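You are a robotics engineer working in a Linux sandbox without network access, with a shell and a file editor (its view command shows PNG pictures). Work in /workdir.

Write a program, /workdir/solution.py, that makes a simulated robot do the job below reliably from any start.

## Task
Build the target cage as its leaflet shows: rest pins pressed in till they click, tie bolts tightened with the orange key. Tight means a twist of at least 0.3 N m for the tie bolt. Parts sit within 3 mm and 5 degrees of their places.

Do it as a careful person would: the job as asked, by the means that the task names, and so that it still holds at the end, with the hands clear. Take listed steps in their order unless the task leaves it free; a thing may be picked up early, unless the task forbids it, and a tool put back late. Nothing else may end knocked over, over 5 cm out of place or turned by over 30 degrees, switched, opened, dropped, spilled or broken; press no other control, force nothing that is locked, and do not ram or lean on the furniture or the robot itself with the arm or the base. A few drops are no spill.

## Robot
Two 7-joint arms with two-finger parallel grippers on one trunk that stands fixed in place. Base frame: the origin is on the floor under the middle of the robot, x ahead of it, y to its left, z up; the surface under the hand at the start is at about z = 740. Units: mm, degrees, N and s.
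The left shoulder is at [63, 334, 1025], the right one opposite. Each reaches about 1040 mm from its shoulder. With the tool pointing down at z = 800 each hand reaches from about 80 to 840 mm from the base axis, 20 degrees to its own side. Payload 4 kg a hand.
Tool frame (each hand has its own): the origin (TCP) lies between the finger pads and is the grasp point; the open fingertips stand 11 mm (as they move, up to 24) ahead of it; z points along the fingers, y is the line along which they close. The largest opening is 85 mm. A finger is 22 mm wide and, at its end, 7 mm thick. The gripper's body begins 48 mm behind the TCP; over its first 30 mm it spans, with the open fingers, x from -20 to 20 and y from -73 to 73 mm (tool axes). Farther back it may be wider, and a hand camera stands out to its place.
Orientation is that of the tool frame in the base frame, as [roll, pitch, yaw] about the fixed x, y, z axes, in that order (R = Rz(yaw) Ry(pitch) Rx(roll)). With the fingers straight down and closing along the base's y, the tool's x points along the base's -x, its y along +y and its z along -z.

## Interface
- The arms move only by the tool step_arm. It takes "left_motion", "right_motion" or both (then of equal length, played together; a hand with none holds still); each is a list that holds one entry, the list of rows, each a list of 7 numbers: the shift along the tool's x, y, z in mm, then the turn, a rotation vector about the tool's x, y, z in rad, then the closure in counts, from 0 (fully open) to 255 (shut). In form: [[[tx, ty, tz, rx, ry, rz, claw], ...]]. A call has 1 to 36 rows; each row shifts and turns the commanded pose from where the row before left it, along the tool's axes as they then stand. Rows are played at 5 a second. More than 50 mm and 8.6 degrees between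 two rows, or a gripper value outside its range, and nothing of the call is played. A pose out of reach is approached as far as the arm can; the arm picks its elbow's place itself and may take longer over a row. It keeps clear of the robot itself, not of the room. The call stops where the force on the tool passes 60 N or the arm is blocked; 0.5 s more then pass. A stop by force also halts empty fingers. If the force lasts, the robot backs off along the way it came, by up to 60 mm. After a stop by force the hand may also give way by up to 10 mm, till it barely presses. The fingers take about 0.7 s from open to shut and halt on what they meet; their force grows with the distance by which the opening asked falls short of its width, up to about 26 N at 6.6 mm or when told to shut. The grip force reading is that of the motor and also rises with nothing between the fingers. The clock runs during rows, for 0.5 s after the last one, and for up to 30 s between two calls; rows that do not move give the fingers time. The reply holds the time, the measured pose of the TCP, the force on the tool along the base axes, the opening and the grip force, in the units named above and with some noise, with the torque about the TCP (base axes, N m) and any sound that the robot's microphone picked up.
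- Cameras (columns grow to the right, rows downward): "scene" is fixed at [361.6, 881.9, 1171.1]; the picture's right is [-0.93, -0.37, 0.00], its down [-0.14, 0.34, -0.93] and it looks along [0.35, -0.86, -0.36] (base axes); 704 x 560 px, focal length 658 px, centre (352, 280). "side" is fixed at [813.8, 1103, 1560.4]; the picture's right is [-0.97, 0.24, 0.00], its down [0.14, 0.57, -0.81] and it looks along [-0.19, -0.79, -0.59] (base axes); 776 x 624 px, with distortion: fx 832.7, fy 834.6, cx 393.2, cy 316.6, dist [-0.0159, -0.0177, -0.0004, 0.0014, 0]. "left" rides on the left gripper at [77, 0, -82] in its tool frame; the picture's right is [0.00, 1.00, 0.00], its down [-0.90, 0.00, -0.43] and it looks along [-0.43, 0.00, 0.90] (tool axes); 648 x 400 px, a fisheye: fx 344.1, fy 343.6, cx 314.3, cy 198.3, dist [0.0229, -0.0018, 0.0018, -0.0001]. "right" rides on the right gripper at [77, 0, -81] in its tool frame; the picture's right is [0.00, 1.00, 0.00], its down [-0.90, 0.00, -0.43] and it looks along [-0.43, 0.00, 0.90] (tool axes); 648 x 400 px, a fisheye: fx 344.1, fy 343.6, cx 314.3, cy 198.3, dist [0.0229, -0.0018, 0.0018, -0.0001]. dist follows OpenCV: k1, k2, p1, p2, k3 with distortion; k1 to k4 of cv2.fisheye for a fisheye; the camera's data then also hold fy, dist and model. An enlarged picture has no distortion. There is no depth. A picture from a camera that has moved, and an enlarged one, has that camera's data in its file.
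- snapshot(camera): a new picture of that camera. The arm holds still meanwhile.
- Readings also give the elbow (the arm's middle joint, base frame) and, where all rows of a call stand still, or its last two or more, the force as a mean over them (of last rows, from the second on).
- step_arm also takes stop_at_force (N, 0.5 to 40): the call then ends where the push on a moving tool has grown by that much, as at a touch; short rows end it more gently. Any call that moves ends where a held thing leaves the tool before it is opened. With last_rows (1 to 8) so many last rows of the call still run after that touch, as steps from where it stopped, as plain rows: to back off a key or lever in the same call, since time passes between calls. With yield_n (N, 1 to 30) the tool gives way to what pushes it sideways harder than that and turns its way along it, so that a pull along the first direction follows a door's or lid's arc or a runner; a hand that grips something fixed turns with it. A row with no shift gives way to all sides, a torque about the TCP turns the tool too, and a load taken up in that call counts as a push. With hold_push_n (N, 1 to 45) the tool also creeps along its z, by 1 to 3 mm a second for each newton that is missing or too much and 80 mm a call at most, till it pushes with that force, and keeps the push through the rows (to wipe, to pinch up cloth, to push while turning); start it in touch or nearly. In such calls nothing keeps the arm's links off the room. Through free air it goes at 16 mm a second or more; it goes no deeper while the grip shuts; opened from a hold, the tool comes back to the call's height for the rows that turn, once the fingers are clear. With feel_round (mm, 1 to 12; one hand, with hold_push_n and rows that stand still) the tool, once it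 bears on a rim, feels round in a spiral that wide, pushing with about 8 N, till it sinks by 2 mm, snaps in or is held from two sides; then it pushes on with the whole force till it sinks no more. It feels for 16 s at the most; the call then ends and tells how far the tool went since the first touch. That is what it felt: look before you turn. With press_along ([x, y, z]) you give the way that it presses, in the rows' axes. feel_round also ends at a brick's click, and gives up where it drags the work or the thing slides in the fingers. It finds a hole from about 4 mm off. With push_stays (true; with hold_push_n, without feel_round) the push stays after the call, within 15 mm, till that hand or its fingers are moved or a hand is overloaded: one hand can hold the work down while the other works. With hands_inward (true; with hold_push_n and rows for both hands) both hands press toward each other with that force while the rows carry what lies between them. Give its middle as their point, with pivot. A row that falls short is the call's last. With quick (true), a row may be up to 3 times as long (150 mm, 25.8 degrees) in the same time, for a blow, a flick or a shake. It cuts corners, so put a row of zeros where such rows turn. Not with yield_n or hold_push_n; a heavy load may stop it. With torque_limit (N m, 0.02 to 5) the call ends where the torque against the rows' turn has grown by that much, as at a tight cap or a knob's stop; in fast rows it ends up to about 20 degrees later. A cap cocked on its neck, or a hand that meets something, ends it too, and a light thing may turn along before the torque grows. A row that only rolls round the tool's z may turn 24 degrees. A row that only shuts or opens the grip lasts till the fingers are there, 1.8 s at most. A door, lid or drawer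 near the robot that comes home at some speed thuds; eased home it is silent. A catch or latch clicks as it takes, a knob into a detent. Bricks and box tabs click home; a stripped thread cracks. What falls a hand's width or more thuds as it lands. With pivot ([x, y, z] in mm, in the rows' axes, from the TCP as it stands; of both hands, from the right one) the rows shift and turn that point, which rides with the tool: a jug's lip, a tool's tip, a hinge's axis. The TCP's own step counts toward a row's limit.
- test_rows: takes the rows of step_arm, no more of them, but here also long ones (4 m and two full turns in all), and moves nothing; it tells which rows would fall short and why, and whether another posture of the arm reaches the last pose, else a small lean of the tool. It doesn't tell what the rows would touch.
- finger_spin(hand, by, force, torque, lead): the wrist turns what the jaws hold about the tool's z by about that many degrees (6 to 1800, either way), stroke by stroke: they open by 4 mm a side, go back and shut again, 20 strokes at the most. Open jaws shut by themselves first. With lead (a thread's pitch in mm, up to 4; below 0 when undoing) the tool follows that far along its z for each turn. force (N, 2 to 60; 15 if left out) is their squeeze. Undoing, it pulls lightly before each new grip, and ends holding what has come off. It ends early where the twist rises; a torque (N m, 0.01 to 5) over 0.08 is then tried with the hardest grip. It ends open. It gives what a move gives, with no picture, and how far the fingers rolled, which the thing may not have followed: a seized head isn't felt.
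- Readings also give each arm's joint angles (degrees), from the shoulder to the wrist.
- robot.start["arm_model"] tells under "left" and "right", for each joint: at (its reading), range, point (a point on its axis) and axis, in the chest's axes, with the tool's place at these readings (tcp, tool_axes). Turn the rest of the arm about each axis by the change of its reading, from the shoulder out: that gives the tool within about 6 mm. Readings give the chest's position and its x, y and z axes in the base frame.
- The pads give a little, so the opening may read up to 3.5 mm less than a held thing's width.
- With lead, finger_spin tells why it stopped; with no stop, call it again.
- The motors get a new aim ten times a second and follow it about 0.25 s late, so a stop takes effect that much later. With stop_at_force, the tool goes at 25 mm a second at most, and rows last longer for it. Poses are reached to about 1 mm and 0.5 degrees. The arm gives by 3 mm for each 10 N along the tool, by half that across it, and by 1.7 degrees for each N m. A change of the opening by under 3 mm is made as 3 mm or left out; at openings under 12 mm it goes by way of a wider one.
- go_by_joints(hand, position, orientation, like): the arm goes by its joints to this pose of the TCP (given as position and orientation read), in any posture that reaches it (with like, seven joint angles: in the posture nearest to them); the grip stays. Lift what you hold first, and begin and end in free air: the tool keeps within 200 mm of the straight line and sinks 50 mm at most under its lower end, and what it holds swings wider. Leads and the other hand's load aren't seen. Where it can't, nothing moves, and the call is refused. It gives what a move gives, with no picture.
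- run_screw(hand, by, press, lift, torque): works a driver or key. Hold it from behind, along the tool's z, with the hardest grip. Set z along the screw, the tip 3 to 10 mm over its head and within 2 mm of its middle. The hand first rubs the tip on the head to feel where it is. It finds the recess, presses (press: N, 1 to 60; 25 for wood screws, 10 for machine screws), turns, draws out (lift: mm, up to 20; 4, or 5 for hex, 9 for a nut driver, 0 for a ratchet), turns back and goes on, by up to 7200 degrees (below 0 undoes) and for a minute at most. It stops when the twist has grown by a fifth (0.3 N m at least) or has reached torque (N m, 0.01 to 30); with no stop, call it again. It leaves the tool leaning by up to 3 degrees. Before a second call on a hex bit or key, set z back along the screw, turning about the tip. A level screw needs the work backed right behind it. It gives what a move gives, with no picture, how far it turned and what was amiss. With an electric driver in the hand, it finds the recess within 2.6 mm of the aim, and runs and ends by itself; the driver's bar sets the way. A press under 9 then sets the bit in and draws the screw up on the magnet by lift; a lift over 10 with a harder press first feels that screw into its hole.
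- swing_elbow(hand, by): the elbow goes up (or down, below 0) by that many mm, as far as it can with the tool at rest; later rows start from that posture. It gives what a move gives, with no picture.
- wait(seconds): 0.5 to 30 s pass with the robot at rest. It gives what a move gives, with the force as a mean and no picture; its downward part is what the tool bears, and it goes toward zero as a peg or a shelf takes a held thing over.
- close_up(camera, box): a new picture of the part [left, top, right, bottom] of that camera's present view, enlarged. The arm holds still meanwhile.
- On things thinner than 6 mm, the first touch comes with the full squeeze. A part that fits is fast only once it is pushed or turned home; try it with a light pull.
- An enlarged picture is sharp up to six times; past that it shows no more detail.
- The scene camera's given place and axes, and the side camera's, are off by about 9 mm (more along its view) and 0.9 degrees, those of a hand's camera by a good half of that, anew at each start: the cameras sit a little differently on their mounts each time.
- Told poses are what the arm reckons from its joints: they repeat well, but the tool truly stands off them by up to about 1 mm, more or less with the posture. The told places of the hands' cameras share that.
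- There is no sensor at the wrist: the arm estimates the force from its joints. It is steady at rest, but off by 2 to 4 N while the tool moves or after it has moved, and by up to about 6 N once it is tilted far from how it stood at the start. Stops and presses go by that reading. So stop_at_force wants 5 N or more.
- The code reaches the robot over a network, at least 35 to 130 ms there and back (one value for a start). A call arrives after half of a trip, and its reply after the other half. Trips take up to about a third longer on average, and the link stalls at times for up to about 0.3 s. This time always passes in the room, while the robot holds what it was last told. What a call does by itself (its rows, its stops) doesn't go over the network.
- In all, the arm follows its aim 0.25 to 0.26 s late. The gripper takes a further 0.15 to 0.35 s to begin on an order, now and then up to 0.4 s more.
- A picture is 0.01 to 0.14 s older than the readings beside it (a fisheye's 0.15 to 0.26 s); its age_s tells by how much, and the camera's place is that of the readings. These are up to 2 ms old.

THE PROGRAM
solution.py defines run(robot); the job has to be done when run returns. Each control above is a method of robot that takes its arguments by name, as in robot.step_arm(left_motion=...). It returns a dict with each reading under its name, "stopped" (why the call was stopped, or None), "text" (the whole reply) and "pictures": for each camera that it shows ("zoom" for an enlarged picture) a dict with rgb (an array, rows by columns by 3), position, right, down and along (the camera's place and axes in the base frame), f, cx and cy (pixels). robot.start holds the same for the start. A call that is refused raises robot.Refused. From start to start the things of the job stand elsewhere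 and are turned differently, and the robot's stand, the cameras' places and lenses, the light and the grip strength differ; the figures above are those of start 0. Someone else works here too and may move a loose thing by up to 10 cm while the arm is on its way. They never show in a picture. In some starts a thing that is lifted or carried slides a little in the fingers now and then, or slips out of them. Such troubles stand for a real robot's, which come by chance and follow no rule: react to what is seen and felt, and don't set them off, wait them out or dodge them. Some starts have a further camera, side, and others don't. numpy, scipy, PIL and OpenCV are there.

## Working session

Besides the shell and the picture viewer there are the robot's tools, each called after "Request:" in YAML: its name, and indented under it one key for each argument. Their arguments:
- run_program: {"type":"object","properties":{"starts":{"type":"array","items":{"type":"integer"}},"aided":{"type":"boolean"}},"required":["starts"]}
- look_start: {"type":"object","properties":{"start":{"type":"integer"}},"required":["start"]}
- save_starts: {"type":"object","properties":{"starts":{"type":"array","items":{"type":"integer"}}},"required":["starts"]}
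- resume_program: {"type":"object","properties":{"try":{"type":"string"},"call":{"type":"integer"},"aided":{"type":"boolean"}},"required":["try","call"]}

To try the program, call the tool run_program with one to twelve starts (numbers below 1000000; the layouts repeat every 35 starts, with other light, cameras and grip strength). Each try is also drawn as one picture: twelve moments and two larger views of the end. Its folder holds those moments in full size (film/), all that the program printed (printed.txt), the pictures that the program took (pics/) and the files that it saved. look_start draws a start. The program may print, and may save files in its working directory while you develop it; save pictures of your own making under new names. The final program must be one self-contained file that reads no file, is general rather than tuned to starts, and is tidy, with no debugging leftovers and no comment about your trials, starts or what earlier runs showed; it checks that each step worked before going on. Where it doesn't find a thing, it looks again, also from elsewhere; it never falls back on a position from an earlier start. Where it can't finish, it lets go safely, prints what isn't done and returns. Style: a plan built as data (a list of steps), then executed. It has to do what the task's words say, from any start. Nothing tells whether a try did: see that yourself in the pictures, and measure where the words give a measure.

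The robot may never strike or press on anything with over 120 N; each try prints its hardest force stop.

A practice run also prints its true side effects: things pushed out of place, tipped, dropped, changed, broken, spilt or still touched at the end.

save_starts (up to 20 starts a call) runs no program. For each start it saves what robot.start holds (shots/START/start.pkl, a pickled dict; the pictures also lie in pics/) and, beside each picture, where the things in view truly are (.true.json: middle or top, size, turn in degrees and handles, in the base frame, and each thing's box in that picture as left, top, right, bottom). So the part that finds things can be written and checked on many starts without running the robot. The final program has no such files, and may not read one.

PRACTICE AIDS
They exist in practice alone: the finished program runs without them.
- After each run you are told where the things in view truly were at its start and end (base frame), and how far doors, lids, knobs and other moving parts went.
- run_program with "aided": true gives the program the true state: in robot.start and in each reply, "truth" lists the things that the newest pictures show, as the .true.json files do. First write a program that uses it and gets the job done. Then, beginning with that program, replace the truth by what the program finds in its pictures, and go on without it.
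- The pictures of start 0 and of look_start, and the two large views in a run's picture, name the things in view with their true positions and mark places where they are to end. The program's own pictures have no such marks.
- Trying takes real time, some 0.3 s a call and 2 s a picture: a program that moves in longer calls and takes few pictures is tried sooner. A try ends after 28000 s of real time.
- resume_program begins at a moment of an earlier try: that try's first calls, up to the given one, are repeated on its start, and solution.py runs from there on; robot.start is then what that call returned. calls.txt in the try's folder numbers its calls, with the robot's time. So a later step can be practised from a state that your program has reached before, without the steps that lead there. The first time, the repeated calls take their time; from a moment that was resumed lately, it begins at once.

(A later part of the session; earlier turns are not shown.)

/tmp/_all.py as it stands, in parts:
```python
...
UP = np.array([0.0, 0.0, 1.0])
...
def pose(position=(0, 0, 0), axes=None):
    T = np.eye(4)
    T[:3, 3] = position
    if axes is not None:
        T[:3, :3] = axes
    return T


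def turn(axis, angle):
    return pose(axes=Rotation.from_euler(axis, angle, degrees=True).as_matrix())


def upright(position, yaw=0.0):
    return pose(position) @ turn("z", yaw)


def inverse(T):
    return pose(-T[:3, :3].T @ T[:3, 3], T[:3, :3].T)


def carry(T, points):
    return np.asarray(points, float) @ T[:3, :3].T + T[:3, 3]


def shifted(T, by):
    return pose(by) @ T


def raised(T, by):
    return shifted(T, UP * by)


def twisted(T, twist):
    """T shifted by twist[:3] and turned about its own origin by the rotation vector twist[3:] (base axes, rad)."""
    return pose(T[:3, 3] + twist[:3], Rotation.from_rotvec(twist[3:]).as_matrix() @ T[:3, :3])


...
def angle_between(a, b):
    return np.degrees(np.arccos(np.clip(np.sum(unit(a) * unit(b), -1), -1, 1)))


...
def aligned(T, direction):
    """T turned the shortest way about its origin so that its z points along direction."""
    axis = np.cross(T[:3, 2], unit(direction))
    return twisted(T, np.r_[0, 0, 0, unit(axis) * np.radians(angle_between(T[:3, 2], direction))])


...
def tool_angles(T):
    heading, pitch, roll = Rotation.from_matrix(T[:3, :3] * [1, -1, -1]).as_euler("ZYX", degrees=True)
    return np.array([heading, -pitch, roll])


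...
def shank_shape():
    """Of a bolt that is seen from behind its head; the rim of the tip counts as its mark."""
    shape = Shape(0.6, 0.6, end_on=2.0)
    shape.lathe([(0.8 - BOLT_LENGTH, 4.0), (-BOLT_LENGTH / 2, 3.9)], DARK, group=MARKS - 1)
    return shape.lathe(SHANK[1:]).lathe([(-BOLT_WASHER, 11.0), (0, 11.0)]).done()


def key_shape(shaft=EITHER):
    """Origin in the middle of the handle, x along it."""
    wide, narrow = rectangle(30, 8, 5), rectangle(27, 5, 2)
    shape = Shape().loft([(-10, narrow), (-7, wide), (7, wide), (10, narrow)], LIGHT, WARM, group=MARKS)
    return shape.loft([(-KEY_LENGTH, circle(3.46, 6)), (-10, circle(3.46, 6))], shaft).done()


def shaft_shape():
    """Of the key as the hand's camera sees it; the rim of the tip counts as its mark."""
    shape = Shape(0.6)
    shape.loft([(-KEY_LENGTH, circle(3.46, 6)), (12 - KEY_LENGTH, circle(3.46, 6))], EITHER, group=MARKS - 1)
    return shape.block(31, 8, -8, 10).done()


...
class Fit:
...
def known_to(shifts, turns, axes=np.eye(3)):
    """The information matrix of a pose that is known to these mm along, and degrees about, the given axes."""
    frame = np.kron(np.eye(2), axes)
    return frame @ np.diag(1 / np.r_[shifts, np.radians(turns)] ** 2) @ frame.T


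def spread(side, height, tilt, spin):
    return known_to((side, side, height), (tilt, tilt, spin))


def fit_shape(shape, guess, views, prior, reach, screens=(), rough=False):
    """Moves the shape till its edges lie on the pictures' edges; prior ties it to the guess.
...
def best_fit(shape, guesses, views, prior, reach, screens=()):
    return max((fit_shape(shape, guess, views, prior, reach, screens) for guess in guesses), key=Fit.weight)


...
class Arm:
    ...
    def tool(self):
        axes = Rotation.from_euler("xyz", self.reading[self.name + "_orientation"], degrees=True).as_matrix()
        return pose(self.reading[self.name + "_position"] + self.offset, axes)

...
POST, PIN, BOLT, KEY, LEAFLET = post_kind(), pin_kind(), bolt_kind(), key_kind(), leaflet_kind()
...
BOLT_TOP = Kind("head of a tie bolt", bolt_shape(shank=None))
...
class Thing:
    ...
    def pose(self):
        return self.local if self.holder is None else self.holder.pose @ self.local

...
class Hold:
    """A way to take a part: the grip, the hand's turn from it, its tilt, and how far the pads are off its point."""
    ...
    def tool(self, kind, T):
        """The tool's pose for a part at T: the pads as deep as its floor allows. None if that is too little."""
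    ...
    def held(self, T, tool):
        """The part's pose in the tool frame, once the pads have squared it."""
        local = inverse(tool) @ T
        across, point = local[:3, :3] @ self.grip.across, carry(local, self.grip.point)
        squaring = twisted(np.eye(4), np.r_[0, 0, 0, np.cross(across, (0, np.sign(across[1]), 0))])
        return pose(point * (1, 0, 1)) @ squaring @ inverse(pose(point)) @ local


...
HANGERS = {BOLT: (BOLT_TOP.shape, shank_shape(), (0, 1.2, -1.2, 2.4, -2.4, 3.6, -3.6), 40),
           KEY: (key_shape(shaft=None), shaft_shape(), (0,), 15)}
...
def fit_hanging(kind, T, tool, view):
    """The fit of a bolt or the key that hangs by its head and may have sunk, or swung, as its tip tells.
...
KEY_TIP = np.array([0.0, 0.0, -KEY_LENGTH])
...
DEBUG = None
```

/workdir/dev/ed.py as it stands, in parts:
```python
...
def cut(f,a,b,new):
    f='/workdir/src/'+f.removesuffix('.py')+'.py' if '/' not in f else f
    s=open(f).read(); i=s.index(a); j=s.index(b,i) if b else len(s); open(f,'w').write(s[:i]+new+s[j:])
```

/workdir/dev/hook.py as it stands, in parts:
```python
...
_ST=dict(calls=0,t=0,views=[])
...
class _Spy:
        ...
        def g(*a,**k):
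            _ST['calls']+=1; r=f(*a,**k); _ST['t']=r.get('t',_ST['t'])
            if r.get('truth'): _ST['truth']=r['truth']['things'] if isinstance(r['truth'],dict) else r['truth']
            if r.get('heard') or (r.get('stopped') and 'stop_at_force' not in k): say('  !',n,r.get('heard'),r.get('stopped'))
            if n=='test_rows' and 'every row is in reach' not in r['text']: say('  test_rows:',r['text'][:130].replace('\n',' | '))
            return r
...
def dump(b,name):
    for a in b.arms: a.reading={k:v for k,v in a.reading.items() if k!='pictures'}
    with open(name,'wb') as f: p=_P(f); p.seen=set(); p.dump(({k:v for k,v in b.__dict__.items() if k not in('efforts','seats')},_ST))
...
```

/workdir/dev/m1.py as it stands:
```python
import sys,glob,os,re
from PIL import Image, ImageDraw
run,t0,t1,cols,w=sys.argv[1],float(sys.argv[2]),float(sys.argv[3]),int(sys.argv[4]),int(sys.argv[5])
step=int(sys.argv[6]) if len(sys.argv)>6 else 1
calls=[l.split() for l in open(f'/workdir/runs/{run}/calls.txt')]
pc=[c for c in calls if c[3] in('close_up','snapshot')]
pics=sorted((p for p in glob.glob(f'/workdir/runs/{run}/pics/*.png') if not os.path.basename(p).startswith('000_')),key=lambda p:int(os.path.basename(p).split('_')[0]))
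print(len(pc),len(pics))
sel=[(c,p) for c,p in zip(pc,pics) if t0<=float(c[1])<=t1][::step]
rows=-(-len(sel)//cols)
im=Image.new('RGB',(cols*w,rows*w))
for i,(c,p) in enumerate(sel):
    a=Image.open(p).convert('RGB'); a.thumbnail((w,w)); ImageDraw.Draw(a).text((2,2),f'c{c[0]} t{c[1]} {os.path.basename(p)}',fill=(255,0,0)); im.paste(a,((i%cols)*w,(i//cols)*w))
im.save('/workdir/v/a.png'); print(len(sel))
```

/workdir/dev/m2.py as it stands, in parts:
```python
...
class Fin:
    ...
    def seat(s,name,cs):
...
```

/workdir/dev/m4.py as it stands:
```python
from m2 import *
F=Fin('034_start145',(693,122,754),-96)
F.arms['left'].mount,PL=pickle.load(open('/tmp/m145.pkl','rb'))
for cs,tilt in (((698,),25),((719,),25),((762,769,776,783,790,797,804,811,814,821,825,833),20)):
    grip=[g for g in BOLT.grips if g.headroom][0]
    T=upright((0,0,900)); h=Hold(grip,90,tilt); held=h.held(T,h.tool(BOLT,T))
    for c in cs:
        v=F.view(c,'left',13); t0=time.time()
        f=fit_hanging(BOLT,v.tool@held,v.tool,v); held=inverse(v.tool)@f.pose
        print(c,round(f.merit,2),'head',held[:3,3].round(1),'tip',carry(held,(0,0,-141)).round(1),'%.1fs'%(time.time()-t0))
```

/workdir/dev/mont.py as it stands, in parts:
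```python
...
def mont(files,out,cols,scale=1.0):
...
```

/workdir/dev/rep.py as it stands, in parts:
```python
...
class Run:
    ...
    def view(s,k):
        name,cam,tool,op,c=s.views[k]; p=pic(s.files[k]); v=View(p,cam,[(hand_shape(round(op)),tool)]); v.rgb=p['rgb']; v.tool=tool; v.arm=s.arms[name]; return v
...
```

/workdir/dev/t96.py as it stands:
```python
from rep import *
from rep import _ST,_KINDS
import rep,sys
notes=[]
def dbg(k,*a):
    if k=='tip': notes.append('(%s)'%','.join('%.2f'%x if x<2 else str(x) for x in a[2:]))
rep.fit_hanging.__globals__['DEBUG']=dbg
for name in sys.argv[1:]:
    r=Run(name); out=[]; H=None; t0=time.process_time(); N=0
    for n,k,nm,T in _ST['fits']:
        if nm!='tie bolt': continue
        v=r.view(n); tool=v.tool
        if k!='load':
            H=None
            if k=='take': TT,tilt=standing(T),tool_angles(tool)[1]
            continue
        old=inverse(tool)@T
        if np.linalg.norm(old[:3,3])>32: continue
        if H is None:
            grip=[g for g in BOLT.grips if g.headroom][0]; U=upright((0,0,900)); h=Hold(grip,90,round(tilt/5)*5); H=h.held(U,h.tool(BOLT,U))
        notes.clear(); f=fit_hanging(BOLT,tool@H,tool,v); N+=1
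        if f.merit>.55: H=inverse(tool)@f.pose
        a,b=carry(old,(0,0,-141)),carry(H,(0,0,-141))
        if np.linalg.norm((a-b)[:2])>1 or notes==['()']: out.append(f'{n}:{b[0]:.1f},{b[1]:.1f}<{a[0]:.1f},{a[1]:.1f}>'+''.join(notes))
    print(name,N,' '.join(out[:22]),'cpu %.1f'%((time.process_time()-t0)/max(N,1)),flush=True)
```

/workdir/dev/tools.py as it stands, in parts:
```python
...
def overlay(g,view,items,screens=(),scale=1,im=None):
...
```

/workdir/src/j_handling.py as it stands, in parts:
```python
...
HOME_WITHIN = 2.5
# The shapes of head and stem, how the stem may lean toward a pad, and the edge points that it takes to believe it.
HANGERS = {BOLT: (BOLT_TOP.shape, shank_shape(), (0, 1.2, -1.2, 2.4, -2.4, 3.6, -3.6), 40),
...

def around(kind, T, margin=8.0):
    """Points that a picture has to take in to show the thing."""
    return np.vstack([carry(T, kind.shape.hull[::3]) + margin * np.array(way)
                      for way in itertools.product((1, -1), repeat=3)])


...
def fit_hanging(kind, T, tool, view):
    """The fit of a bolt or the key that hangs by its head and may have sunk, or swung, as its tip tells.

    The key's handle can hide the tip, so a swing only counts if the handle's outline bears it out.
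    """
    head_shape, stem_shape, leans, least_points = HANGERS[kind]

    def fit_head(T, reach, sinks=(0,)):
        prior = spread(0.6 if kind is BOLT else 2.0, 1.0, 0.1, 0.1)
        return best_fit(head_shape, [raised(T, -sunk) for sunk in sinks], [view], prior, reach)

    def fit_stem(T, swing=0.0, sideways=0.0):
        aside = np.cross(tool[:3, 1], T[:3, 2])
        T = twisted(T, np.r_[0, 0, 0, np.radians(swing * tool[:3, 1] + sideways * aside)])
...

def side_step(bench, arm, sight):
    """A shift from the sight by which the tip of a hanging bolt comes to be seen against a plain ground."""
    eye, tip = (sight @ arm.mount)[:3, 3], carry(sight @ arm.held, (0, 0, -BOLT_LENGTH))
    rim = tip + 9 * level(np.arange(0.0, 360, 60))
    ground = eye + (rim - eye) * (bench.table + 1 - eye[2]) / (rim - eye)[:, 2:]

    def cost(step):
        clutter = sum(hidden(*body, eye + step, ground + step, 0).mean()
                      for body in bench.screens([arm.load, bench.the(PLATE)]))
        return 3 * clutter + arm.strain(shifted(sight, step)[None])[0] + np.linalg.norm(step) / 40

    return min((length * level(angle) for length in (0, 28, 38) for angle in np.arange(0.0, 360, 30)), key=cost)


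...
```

View /workdir/v/a.png

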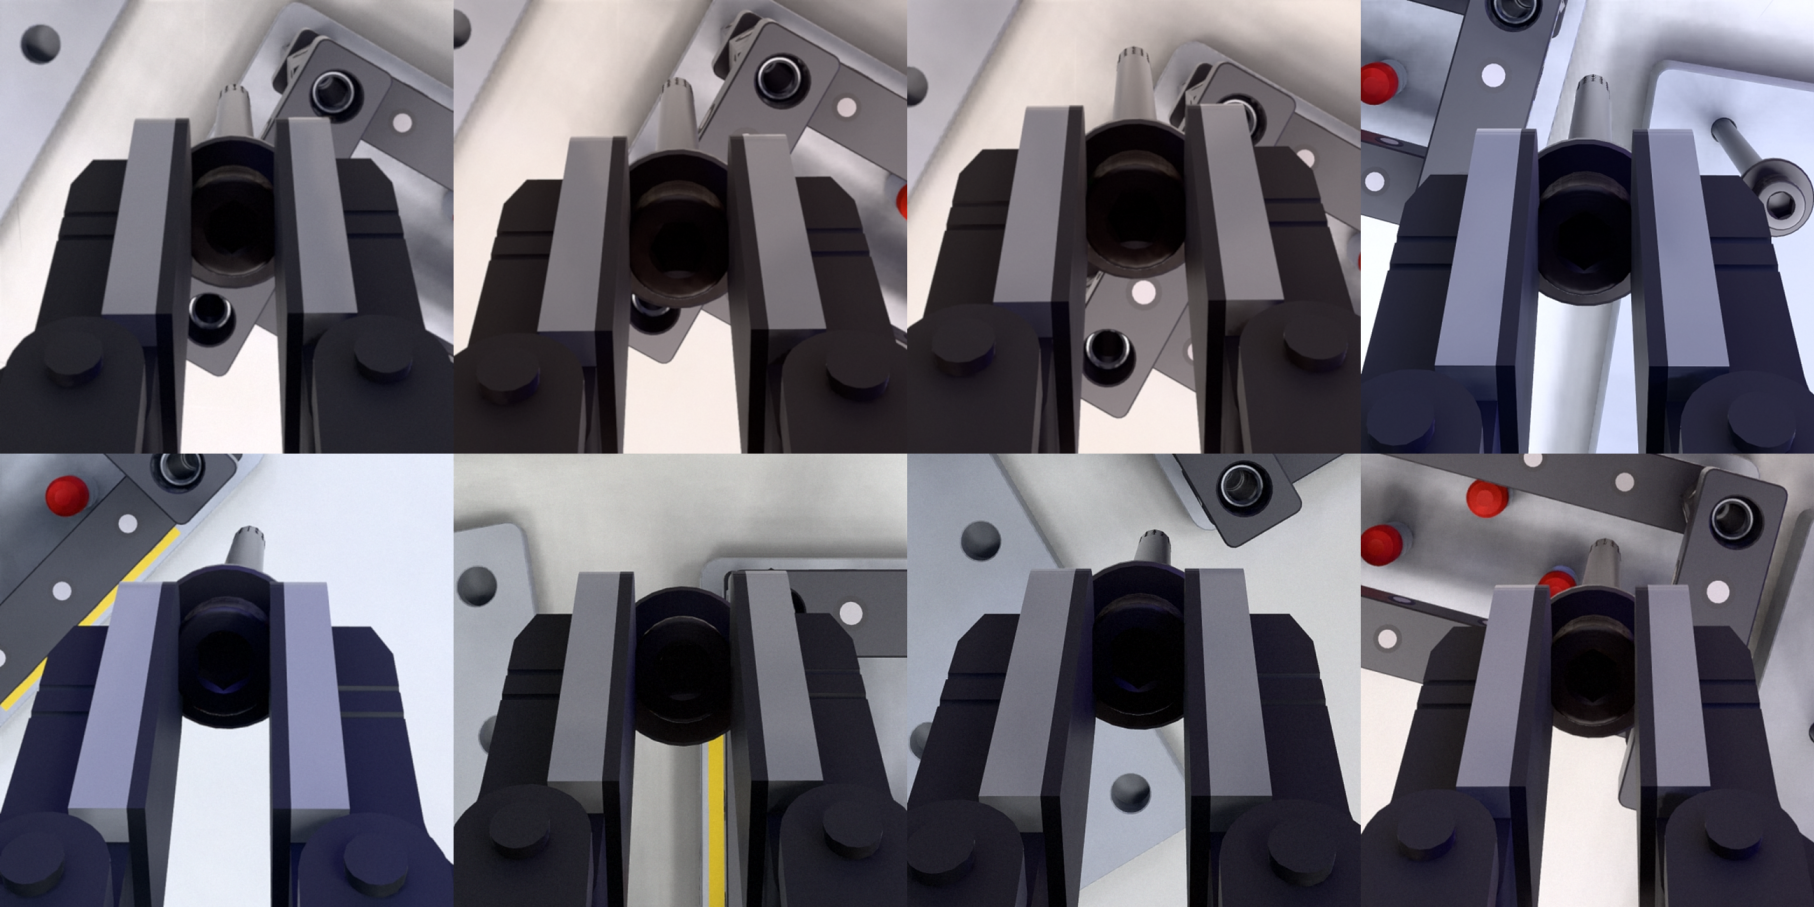

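```bash
cd /workdir/dev; cat > m6.py <<'EOF'
from rep import *
from rep import _ST
ims=[]
hs,ss,_,_=HANGERS[BOLT]
for name,k in (('027_start90',121),('032_start116',113),('027_start76',154),('027_start87',128),('032_start113',172),('027_start95',116),('027_start88',125),('032_start114',118)):
    r=Run(name); v=r.view(k); tool=v.tool
    tilt=[tool_angles(r.view(n).tool)[1] for n,kk,nm,T in _ST['fits'] if kk=='take' and n<k][-1]
    grip=[g for g in BOLT.grips if g.headroom][0]; U=upright((0,0,900)); h=Hold(grip,90,round(tilt/5)*5); H=h.held(U,h.tool(BOLT,U)); T=tool@H
    heads=[best_fit(hs,[raised(T,-s)@pose((0,0,0))],[v],spread(.6,1,.1,.1),2.0) for s in (0,2,4)]
    print(name,k,round(tilt),[(round(f.merit,2),f.count,(f.pose[:3,3]-T[:3,3]).round(1)) for f in heads])
    head=heads[0]; res=[]
    for sd in (0,1.2,-1.2,2.4,-2.4):
        for sw in np.arange(-8,8.1,.8):
            S=twisted(head.pose,np.r_[0,0,0,np.radians(sw*tool[:3,1]+sd*np.cross(tool[:3,1],head.pose[:3,2]))])
            f=fit_shape(ss,S,[v],known_to((.05,)*3,(1,.5,.3),tool[:3,:3]),2.0); res.append((f,sd,sw))
    res.sort(key=lambda x:-(x[0].support+x[0].mark_support)*(x[0].count>40))
    for f,sd,sw in res[:2]: print('   ',sd,round(sw,1),round(f.support,2),round(f.mark_support,2),f.count,f.shown,carry(inverse(tool)@f.pose,(0,0,-141)).round(1))
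    im=overlay(v,[(ss,res[0][0].pose),(hs,head.pose)]); ims.append(im[40:480,120:540])
mont(ims,'/workdir/v/a.png',4,1.1)
EOF
python3 m6.py
```

```text
027_start90 121 25 [(np.float64(0.77), 40, array([-0.1, -0.3, -0. ])), (np.float64(0.71), 38, array([-0.4, -0.3, -1.6])), (np.float64(0.05), 12, array([-0.2,  0.1, -3.9]))]
    -1.2 -0.0 0.58 0.68 132 228 [-63.8  -0.4 147.3]
    0 -0.0 0.56 0.55 126 227 [-63.9  -0.3 147.3]
032_start116 113 25 [(np.float64(0.8), 41, array([-0. ,  0.1, -0.1])), (np.float64(0.73), 39, array([-0.3, -0. , -1.6])), (np.float64(0.4), 31, array([-0.4, -0.1, -3.7]))]
    1.2 -0.0 0.63 1.0 162 256 [-63.5   1.  147.6]
    0 -0.0 0.6 1.0 154 256 [-63.6   1.  147.6]
027_start76 154 25 [(np.float64(0.0), 3, array([ 0. , -0.1, -0.1])), (np.float64(0.02), 8, array([ 0.1, -0.1, -2.1])), (np.float64(0.02), 8, array([-0.1,  0.1, -3.9]))]
    0 0.8 0.79 0.73 204 258 [-62.1   0.7 148.2]
    0 -0.0 0.69 0.62 176 256 [-63.2   0.5 147.7]
027_start87 128 25 [(np.float64(0.06), 12, array([0.1, 0. , 0. ])), (np.float64(0.02), 8, array([ 0., -0., -2.])), (np.float64(0.03), 9, array([-0.1,  0.1, -3.9]))]
    0 -0.0 0.72 1.0 171 239 [-63.   -0.1 147.7]
    1.2 -3.2 0.48 0.73 55 115 [-71.    3.7 143.6]
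032_start113 172 25 [(np.float64(0.1), 18, array([-0. , -0.1,  0. ])), (np.float64(0.34), 28, array([ 0.5,  0.1, -2.2])), (np.float64(0.83), 46, array([ 0.4,  0.2, -4.3]))]
    0 0.8 0.63 0.88 162 257 [-62.4  -0.4 147.9]
    0 -0.0 0.47 0.27 118 252 [-63.8  -0.6 147.3]
027_start95 116 20 [(np.float64(0.38), 28, array([-0.1, -0.1,  0. ])), (np.float64(0.29), 24, array([-0.3, -0.1, -1.7])), (np.float64(0.07), 11, array([-0.1, -0.1, -3.8]))]
    0 -0.0 0.92 0.52 237 259 [-52.2   2.6 151.6]
    1.2 0.8 0.93 0.44 241 259 [-50.7   2.3 152.2]
027_start88 125 25 [(np.float64(0.21), 21, array([ 0.1,  0.1, -0. ])), (np.float64(0.51), 31, array([ 0.3,  0.2, -2.2])), (np.float64(0.51), 33, array([ 0.1,  0. , -4. ]))]
    0 -0.0 0.69 0.73 151 218 [-63.8   0.  147.4]
    0 -0.8 0.66 0.18 130 197 [-65.3   0.3 146.6]
032_start114 118 25 [(np.float64(0.07), 16, array([ 0.1, -0. , -0. ])), (np.float64(0.08), 16, array([-0.1,  0.1, -1.9])), (np.float64(0.04), 11, array([ 0.1, -0. , -4. ]))]
    -2.4 -4.8 0.62 0.8 42 68 [-73.7  -4.9 142.2]
    1.2 0.8 0.53 0.46 132 250 [-62.1   2.  148.2]
```

View /workdir/v/a.png

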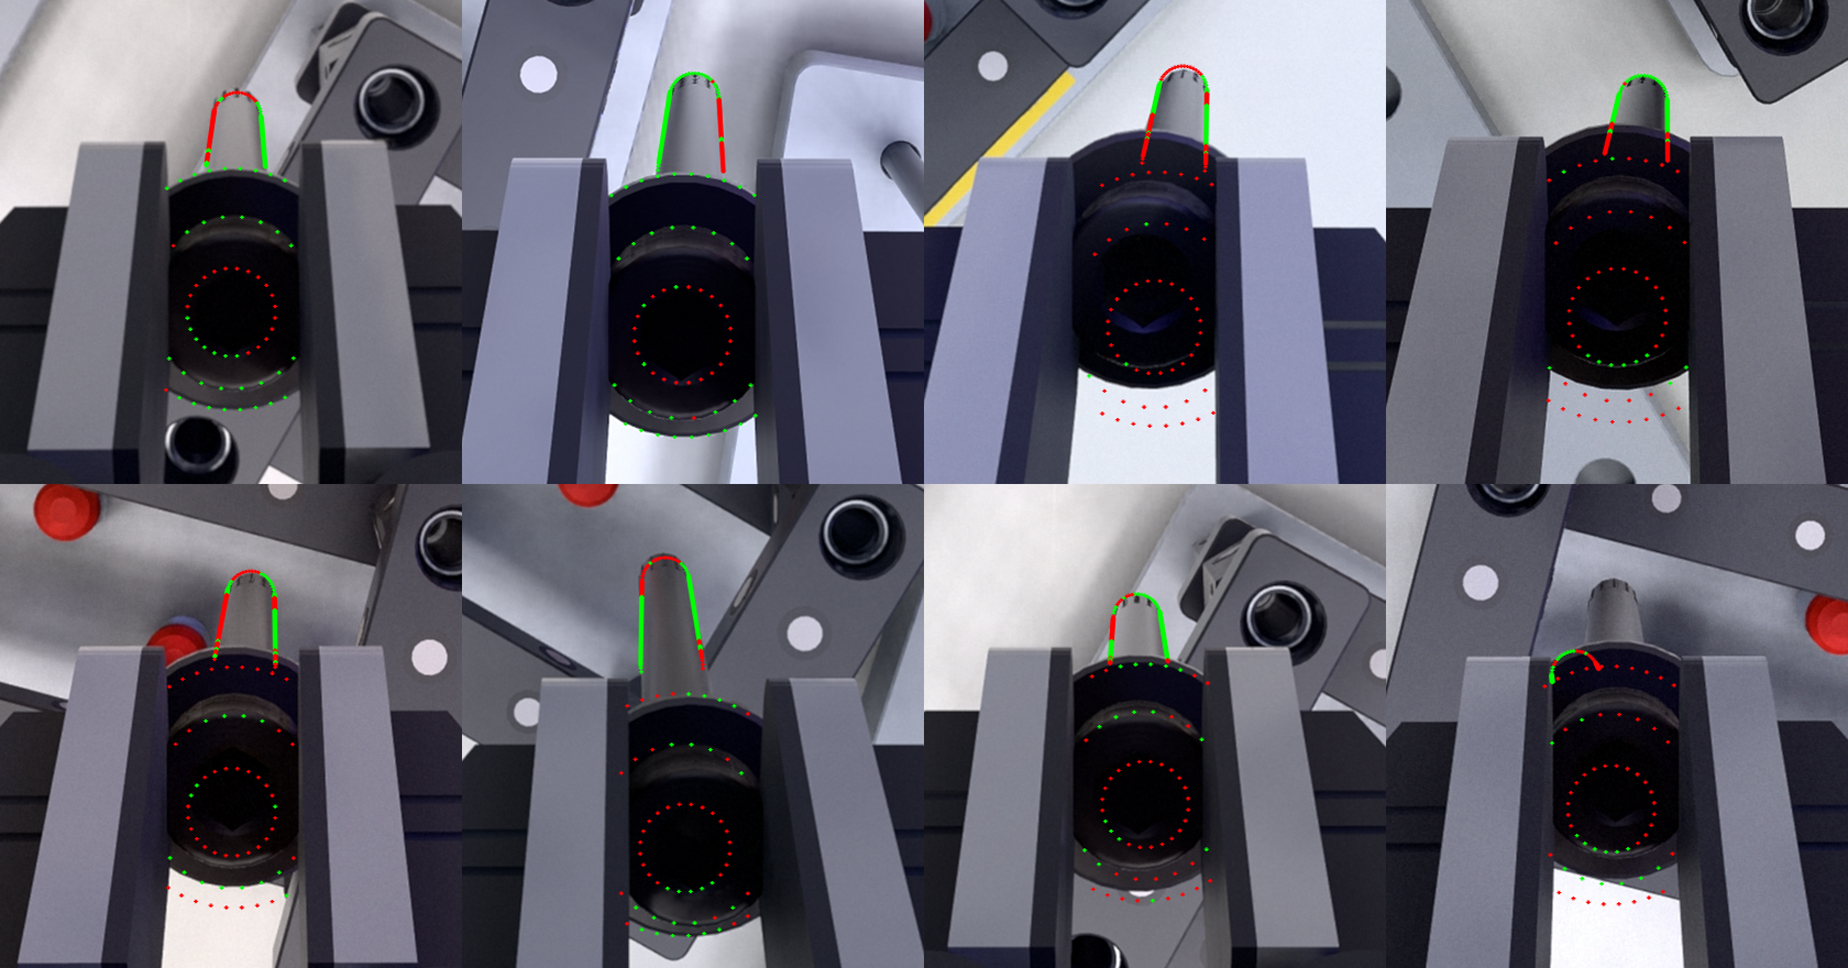

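```bash
cd /workdir/dev; cat > p.py <<'EOF'
from ed import *
f='j_handling.py'
cut(f,'# The shapes of head and stem','\n\ndef around','''# The shapes of head and stem, the stem's leans toward a pad, and the supports and count that it takes to believe it.
HANGERS = {BOLT: (BOLT_TOP.shape, shank_shape(), (0, 1.2, -1.2, 2.4, -2.4, 3.6, -3.6), (0.55, 0.5, 110)),
           KEY: (key_shape(shaft=None), shaft_shape(), (0,), (0.75, 0.65, 14))}
''')
cut(f,'    head_shape, stem_shape, leans, least_points','\n\ndef side_step','''    head_shape, stem_shape, leans, (least_support, least_mark_support, least_count) = HANGERS[kind]
    along_pads = np.cross(tool[:3, 1], T[:3, 2])

    def fit_head(T, reach, shifts=np.zeros((1, 3))):
        prior = spread(0.6 if kind is BOLT else 2.0, 1.0, 0.1, 0.1)
        return best_fit(head_shape, [shifted(T, shift) for shift in shifts], [view], prior, reach)

    def fit_stem(T, swing=0.0, sideways=0.0):
        T = twisted(T, np.r_[0, 0, 0, np.radians(swing * tool[:3, 1] + sideways * along_pads)])
        return fit_shape(stem_shape, T, [view], known_to((0.05,) * 3, (1, 0.5, 0.3), tool[:3, :3]), 2.0)

    def stem_merit(fit):
        swing = angle_between(fit.pose[:3, 2], T[:3, 2])
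        return (fit.support + fit.mark_support) * (fit.count > least_count) - swing / 40

    if kind is KEY:
        sinks = np.outer(range(0, 13, 2), -UP)
        head, straight = (fit_head(guess, 2.0, sinks) for guess in (T, aligned(T, -tool[:3, 2])))
        head = straight if straight.count > 1.08 * head.count else head
    else:
        head = fit_head(T, 2.0, np.outer((0, -1, 1, -2, 2, -3, 3), along_pads))
    both, stem = head, Fit(T)
    for sideways in leans:
        if stem_merit(stem) < 1.7:
            stem = max(stem, *(fit_stem(head.pose, swing, sideways) for swing in np.arange(-12, 12.1, 0.8)),
                       key=stem_merit)
    if DEBUG: DEBUG("tip", head.merit, head.count, stem.support, stem.mark_support, stem.count)
    if stem.support > least_support and stem.mark_support > least_mark_support and stem.count > least_count:
        for _ in range(6 if kind is KEY else 0):
            both = fit_head(stem.pose, 1.5)
            stem = fit_stem(both.pose)
        if DEBUG: DEBUG("both", both.count, head.count, stem.support, stem.count)
        if both.count >= 0.85 * head.count:
            return Fit(stem.pose, max(both.support, stem.support), max(both.mark_support, stem.mark_support),
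                       max(both.count, stem.count))
    return head
''')
EOF
python3 p.py; sed -i "s/if k=='tip': notes.*/if k=='tip': notes.append('(%s)'%','.join('%.2f'%x if x<2 else str(x) for x in a))\n    if k=='both': notes.append('S')/; s/notes==\['()'\]/'S' not in notes/" t96.py; python3 m4.py | grep -v both;  ls -d ../runs/027* ../runs/032* | xargs -n1 basename | xargs -P2 -n12 python3 t96.py
```

```text
[   1|   2|t0|c0|v-1] tip 0.76 44 0.98 1.0 250
698 0.99 head [-4.2  0.3 19.8] tip [-63.4  -0.1 147.8] 0.5s
[   1|   2|t0|c0|v-1] tip 0.78 45 0.87 1.0 212
719 0.91 head [-3.5  0.3 20. ] tip [-63.1   0.3 147.8] 0.4s
[   3|   4|t0|c0|v-1] tip 0.71 40 1.0 1.0 259
762 1.0 head [-3.   0.2 19.8] tip [-51.3  -5.7 152.1] 1.5s
[   3|   4|t0|c0|v-1] tip 0.76 44 1.0 1.0 259
769 1.0 head [-3.   0.4 19.8] tip [-52.6  -5.8 151.7] 0.6s
[   4|   5|t0|c0|v-1] tip 0.74 43 1.0 1.0 259
776 1.0 head [-3.1  0.5 19.8] tip [-54.6  -6.3 150.9] 0.6s
[   4|   5|t0|c0|v-1] tip 0.78 46 1.0 1.0 259
783 1.0 head [-3.1  0.5 19.8] tip [-56.7  -6.3 150. ] 0.5s
[   5|   6|t0|c0|v-1] tip 0.74 44 1.0 1.0 259
790 1.0 head [-3.1  0.5 19.8] tip [-58.5  -6.4 149.3] 0.5s
[   5|   6|t0|c0|v-1] tip 0.79 47 1.0 1.0 255
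797 1.0 head [-3.1  0.5 19.8] tip [-60.4  -6.2 148.5] 0.5s
[   6|   7|t0|c0|v-1] tip 0.8 47 1.0 1.0 246
804 1.0 head [-3.6  0.6 20.3] tip [-62.7  -5.4 148.1] 0.6s
[   7|   7|t0|c0|v-1] tip 0.73 41 1.0 1.0 209
811 1.0 head [-3.5  0.6 20.2] tip [-65.6  -4.9 146.6] 0.5s
[   7|   8|t0|c0|v-1] tip 0.71 39 1.0 1.0 204
814 1.0 head [-3.   0.6 20. ] tip [-65.2  -4.9 146.5] 0.5s
[   7|   8|t0|c0|v-1] tip 0.77 42 1.0 1.0 176
821 1.0 head [-3.1  0.6 19.9] tip [-67.2  -4.4 145.4] 0.5s
[   8|   9|t0|c0|v-1] tip 0.82 50 1.0 1.0 172
825 1.0 head [-3.1  0.5 20.1] tip [-67.2  -4.2 145.6] 0.4s
[  11|  11|t0|c0|v-1] tip 0.74 41 0.0 0.0 0
833 0.74 head [-3.8  0.4 19.9] tip [-67.9  -4.3 145.4] 2.6s
027_start104 4  cpu 0.7
032_start109 4 107:-83.7,0.1<-86.4,0.1>(0.88,47,0.00,0.00,0.00) cpu 0.9
027_start70 4  cpu 0.6
032_start110 4 126:-64.2,0.1<-64.3,0.1>(0.85,44,0.44,0.33,114) cpu 1.0
027_start71 4 107:-84.9,0.1<-84.5,0.1>(0.82,46,0.00,0.00,0.00) cpu 0.8
032_start112 4  cpu 0.6
027_start72 4  cpu 0.6
027_start73 4 118:-84.7,0.2<-84.5,0.2>(0.79,41,0.00,0.00,0.00) cpu 0.8
032_start113 4 177:-84.4,0.1<-83.9,0.2>(0.89,48,0.00,0.00,0.00) cpu 1.5
027_start76 6 136:-51.4,1.2<-53.0,1.1>(0.89,53,1.00,0.96,258)S 146:-63.8,0.2<-65.9,0.0>(0.66,36,0.98,1.00,188)S 154:-62.7,0.7<-64.2,-0.1>(0.66,36,1.00,1.00,205)S 156:-65.8,0.8<-64.2,-0.1>(0.61,35,1.00,1.00,150)S cpu 0.6
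027_start85 4 126:-83.6,0.1<-85.0,0.3>(0.88,52,0.00,0.00,0.00) cpu 0.8
032_start114 4 118:-61.8,0.2<-63.2,-0.1>(0.68,37,0.58,0.27,125) cpu 1.2
027_start87 4  cpu 0.6
032_start115 4 163:-84.5,0.1<-84.7,0.1>(0.81,47,0.00,0.00,0.00) 168:-85.0,0.1<-84.6,0.1>(0.80,45,0.00,0.00,0.00) cpu 1.2
027_start88 4  cpu 1.2
027_start90 4  cpu 1.2
032_start116 4 113:-63.5,1.0<-63.7,-0.1>(0.80,41,0.63,1.00,162)S 118:-64.5,-0.2<-65.5,-0.1>(0.85,49,0.54,0.96,139) cpu 2.0
032_start117 4  cpu 0.7
032_start118 4 108:-84.8,-0.1<-85.3,-0.1>(0.89,53,0.00,0.00,0.00) cpu 0.9
027_start95 5  cpu 1.7
032_start119 4  cpu 0.6
027_start98 4 144:-83.7,0.2<-83.4,0.2>(0.84,48,0.00,0.00,0.00) cpu 0.9
032_start121 6 115:-52.2,0.7<-68.7,-0.2>(0.79,49,0.84,0.85,216)S 117:-52.1,0.4<-49.6,-0.2>(0.75,44,0.71,1.00,183)S cpu 1.4
032_start124 4  cpu 0.6
```

```bash
cd /workdir; python3 dev/m1.py 034_start138 770 1290 8 240; awk '$2>900 && $2<1000' runs/034_start138/calls.txt | tr '\n' ';'
```

```text
271 271
40
542 904.2 s run_screw;543 905.9 s step_arm;544 906.7 s step_arm;545 907.6 s step_arm;546 908.4 s step_arm;547 909.4 s step_arm;548 910.2 s step_arm;549 911.2 s step_arm;550 915.9 s step_arm;551 916.0 s close_up;552 916.7 s close_up;553 917.3 s test_rows;554 923.0 s step_arm;555 923.1 s close_up;556 923.9 s close_up;557 925.4 s step_arm;558 930.1 s step_arm;559 931.0 s step_arm;560 932.2 s step_arm;561 933.9 s step_arm;562 934.0 s close_up;563 934.2 s close_up;564 936.5 s test_rows;565 936.7 s test_rows;566 939.8 s step_arm;567 939.9 s close_up;568 941.2 s step_arm;569 943.9 s step_arm;570 945.3 s step_arm;571 947.2 s step_arm;572 948.0 s step_arm;573 948.9 s step_arm;574 950.1 s step_arm;575 951.8 s step_arm;576 951.9 s snapshot;577 952.2 s close_up;578 952.4 s close_up;579 952.9 s test_rows;580 953.0 s test_rows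;581 956.1 s step_arm;582 956.2 s close_up;583 957.5 s step_arm;584 960.6 s step_arm;585 962.2 s step_arm;586 964.5 s step_arm;587 964.7 s test_rows;588 967.9 s step_arm;589 968.1 s close_up;590 973.2 s close_up;591 974.7 s step_arm;
```

View /workdir/v/a.png

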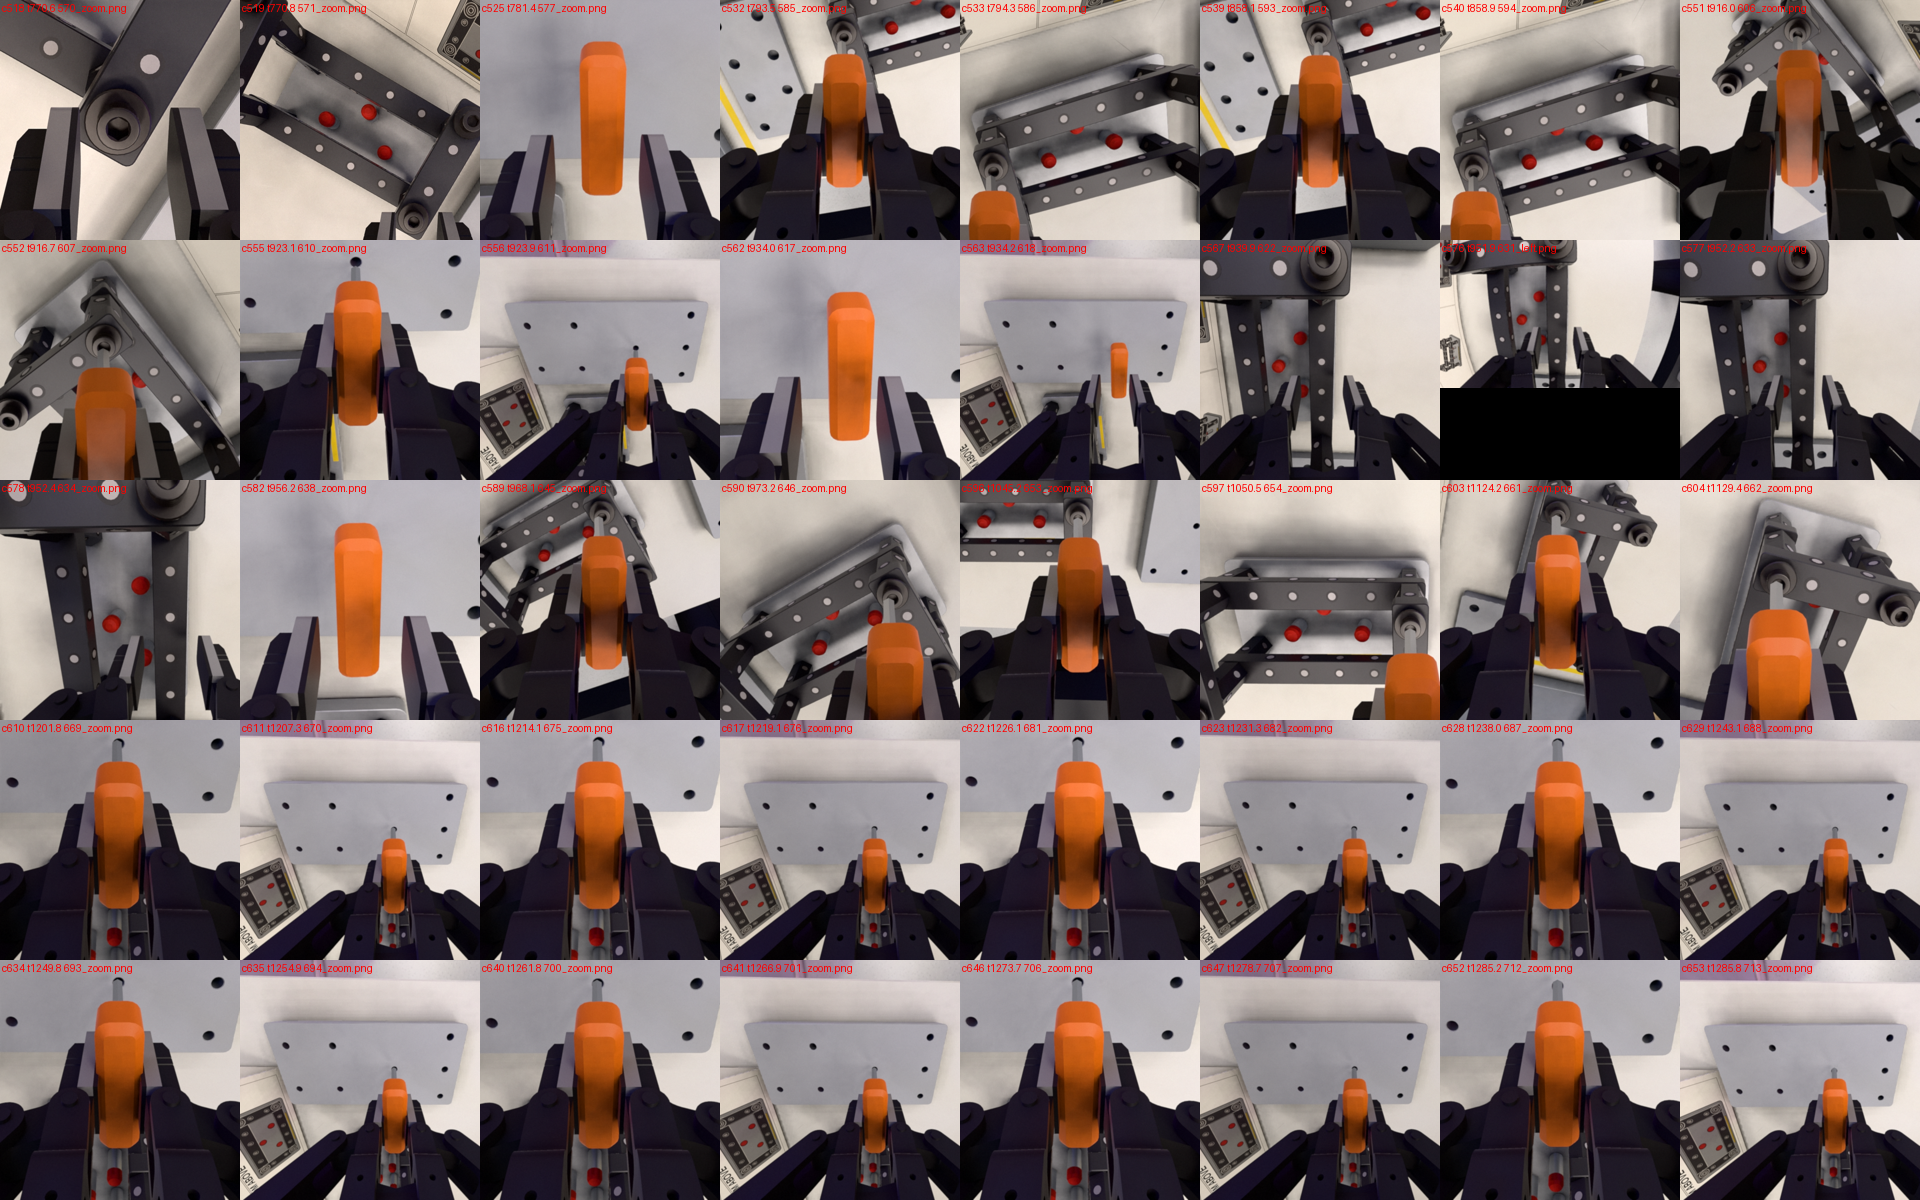

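```bash
cd /workdir/dev; cat > m7.py <<'EOF'
from m2 import *
F=Fin('034_start138',(638,101,754),-86)
zs=[c for c in F.files if F.t[c]<175 and 'zoom' in F.files[c]]
print(zs)
F.seat('left',zs[5:10]); T=F.seat('left',zs[13:16])
pickle.dump((F.arms['left'].mount,T),open('/tmp/m138.pkl','wb'))
ims=[]
hs,ss,_,_=HANGERS[KEY]
for cs in ((532,539,551,555),(589,596,603,610,616,646,652)):
    H=pose((0,0,3.8))@turn('x',180)
    for c in cs:
        v=F.view(c,'left',16)
        f=fit_hanging(KEY,v.tool@H,v.tool,v)
        if f.merit>.55: H=inverse(v.tool)@f.pose
        print(c,round(f.merit,2),f.count,'head',H[:3,3].round(1),'tip',carry(H,KEY_TIP).round(1))
        if c in(532,555,589,610,646,652): ims.append(overlay(v,[(hs,f.pose),(ss,f.pose)])[:560,170:480])
mont(ims,'/workdir/v/a.png',6,1.05)
EOF
python3 m7.py | grep -v both
```

```text
[7, 10, 13, 16, 19, 24, 27, 30, 33, 36, 80, 83, 86]
24 1.0 342 [638.5  97.8 751.1]
27 1.0 342 [641.4  98.5 751.1]
30 1.0 342 [643.5 100.8 752. ]
33 1.0 342 [641.9 101.6 750.7]
36 0.98 337 [640.7 104.  751. ]
seat [-0.2  2.5 -2.3] [639.2 101.1 753.2] [0.3 0.2 0.7 0.5 0.4]Traceback (most recent call last):
  File "/workdir/dev/m7.py", line 5, in <module>
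    F.seat('left',zs[5:10]); T=F.seat('left',zs[13:16])
                               ~~~~~~^^^^^^^^^^^^^^^^^^
  File "/workdir/dev/m2.py", line 25, in seat
    c,m,T,d=solve_mounting(S,a.mounting); a.mount,a.mounting=a.mount@c,m; print('seat',c[:3,3].round(1),T[:3,3].round(1),np.round(d,1)); return T
            ~~~~~~~~~~~~~~^^^^^^^^^^^^^^
  File "/tmp/_all.py", line 634, in solve_mounting
    thing = first = sightings[-1][1].pose
                    ~~~~~~~~~^^^^
IndexError: list index out of range
```

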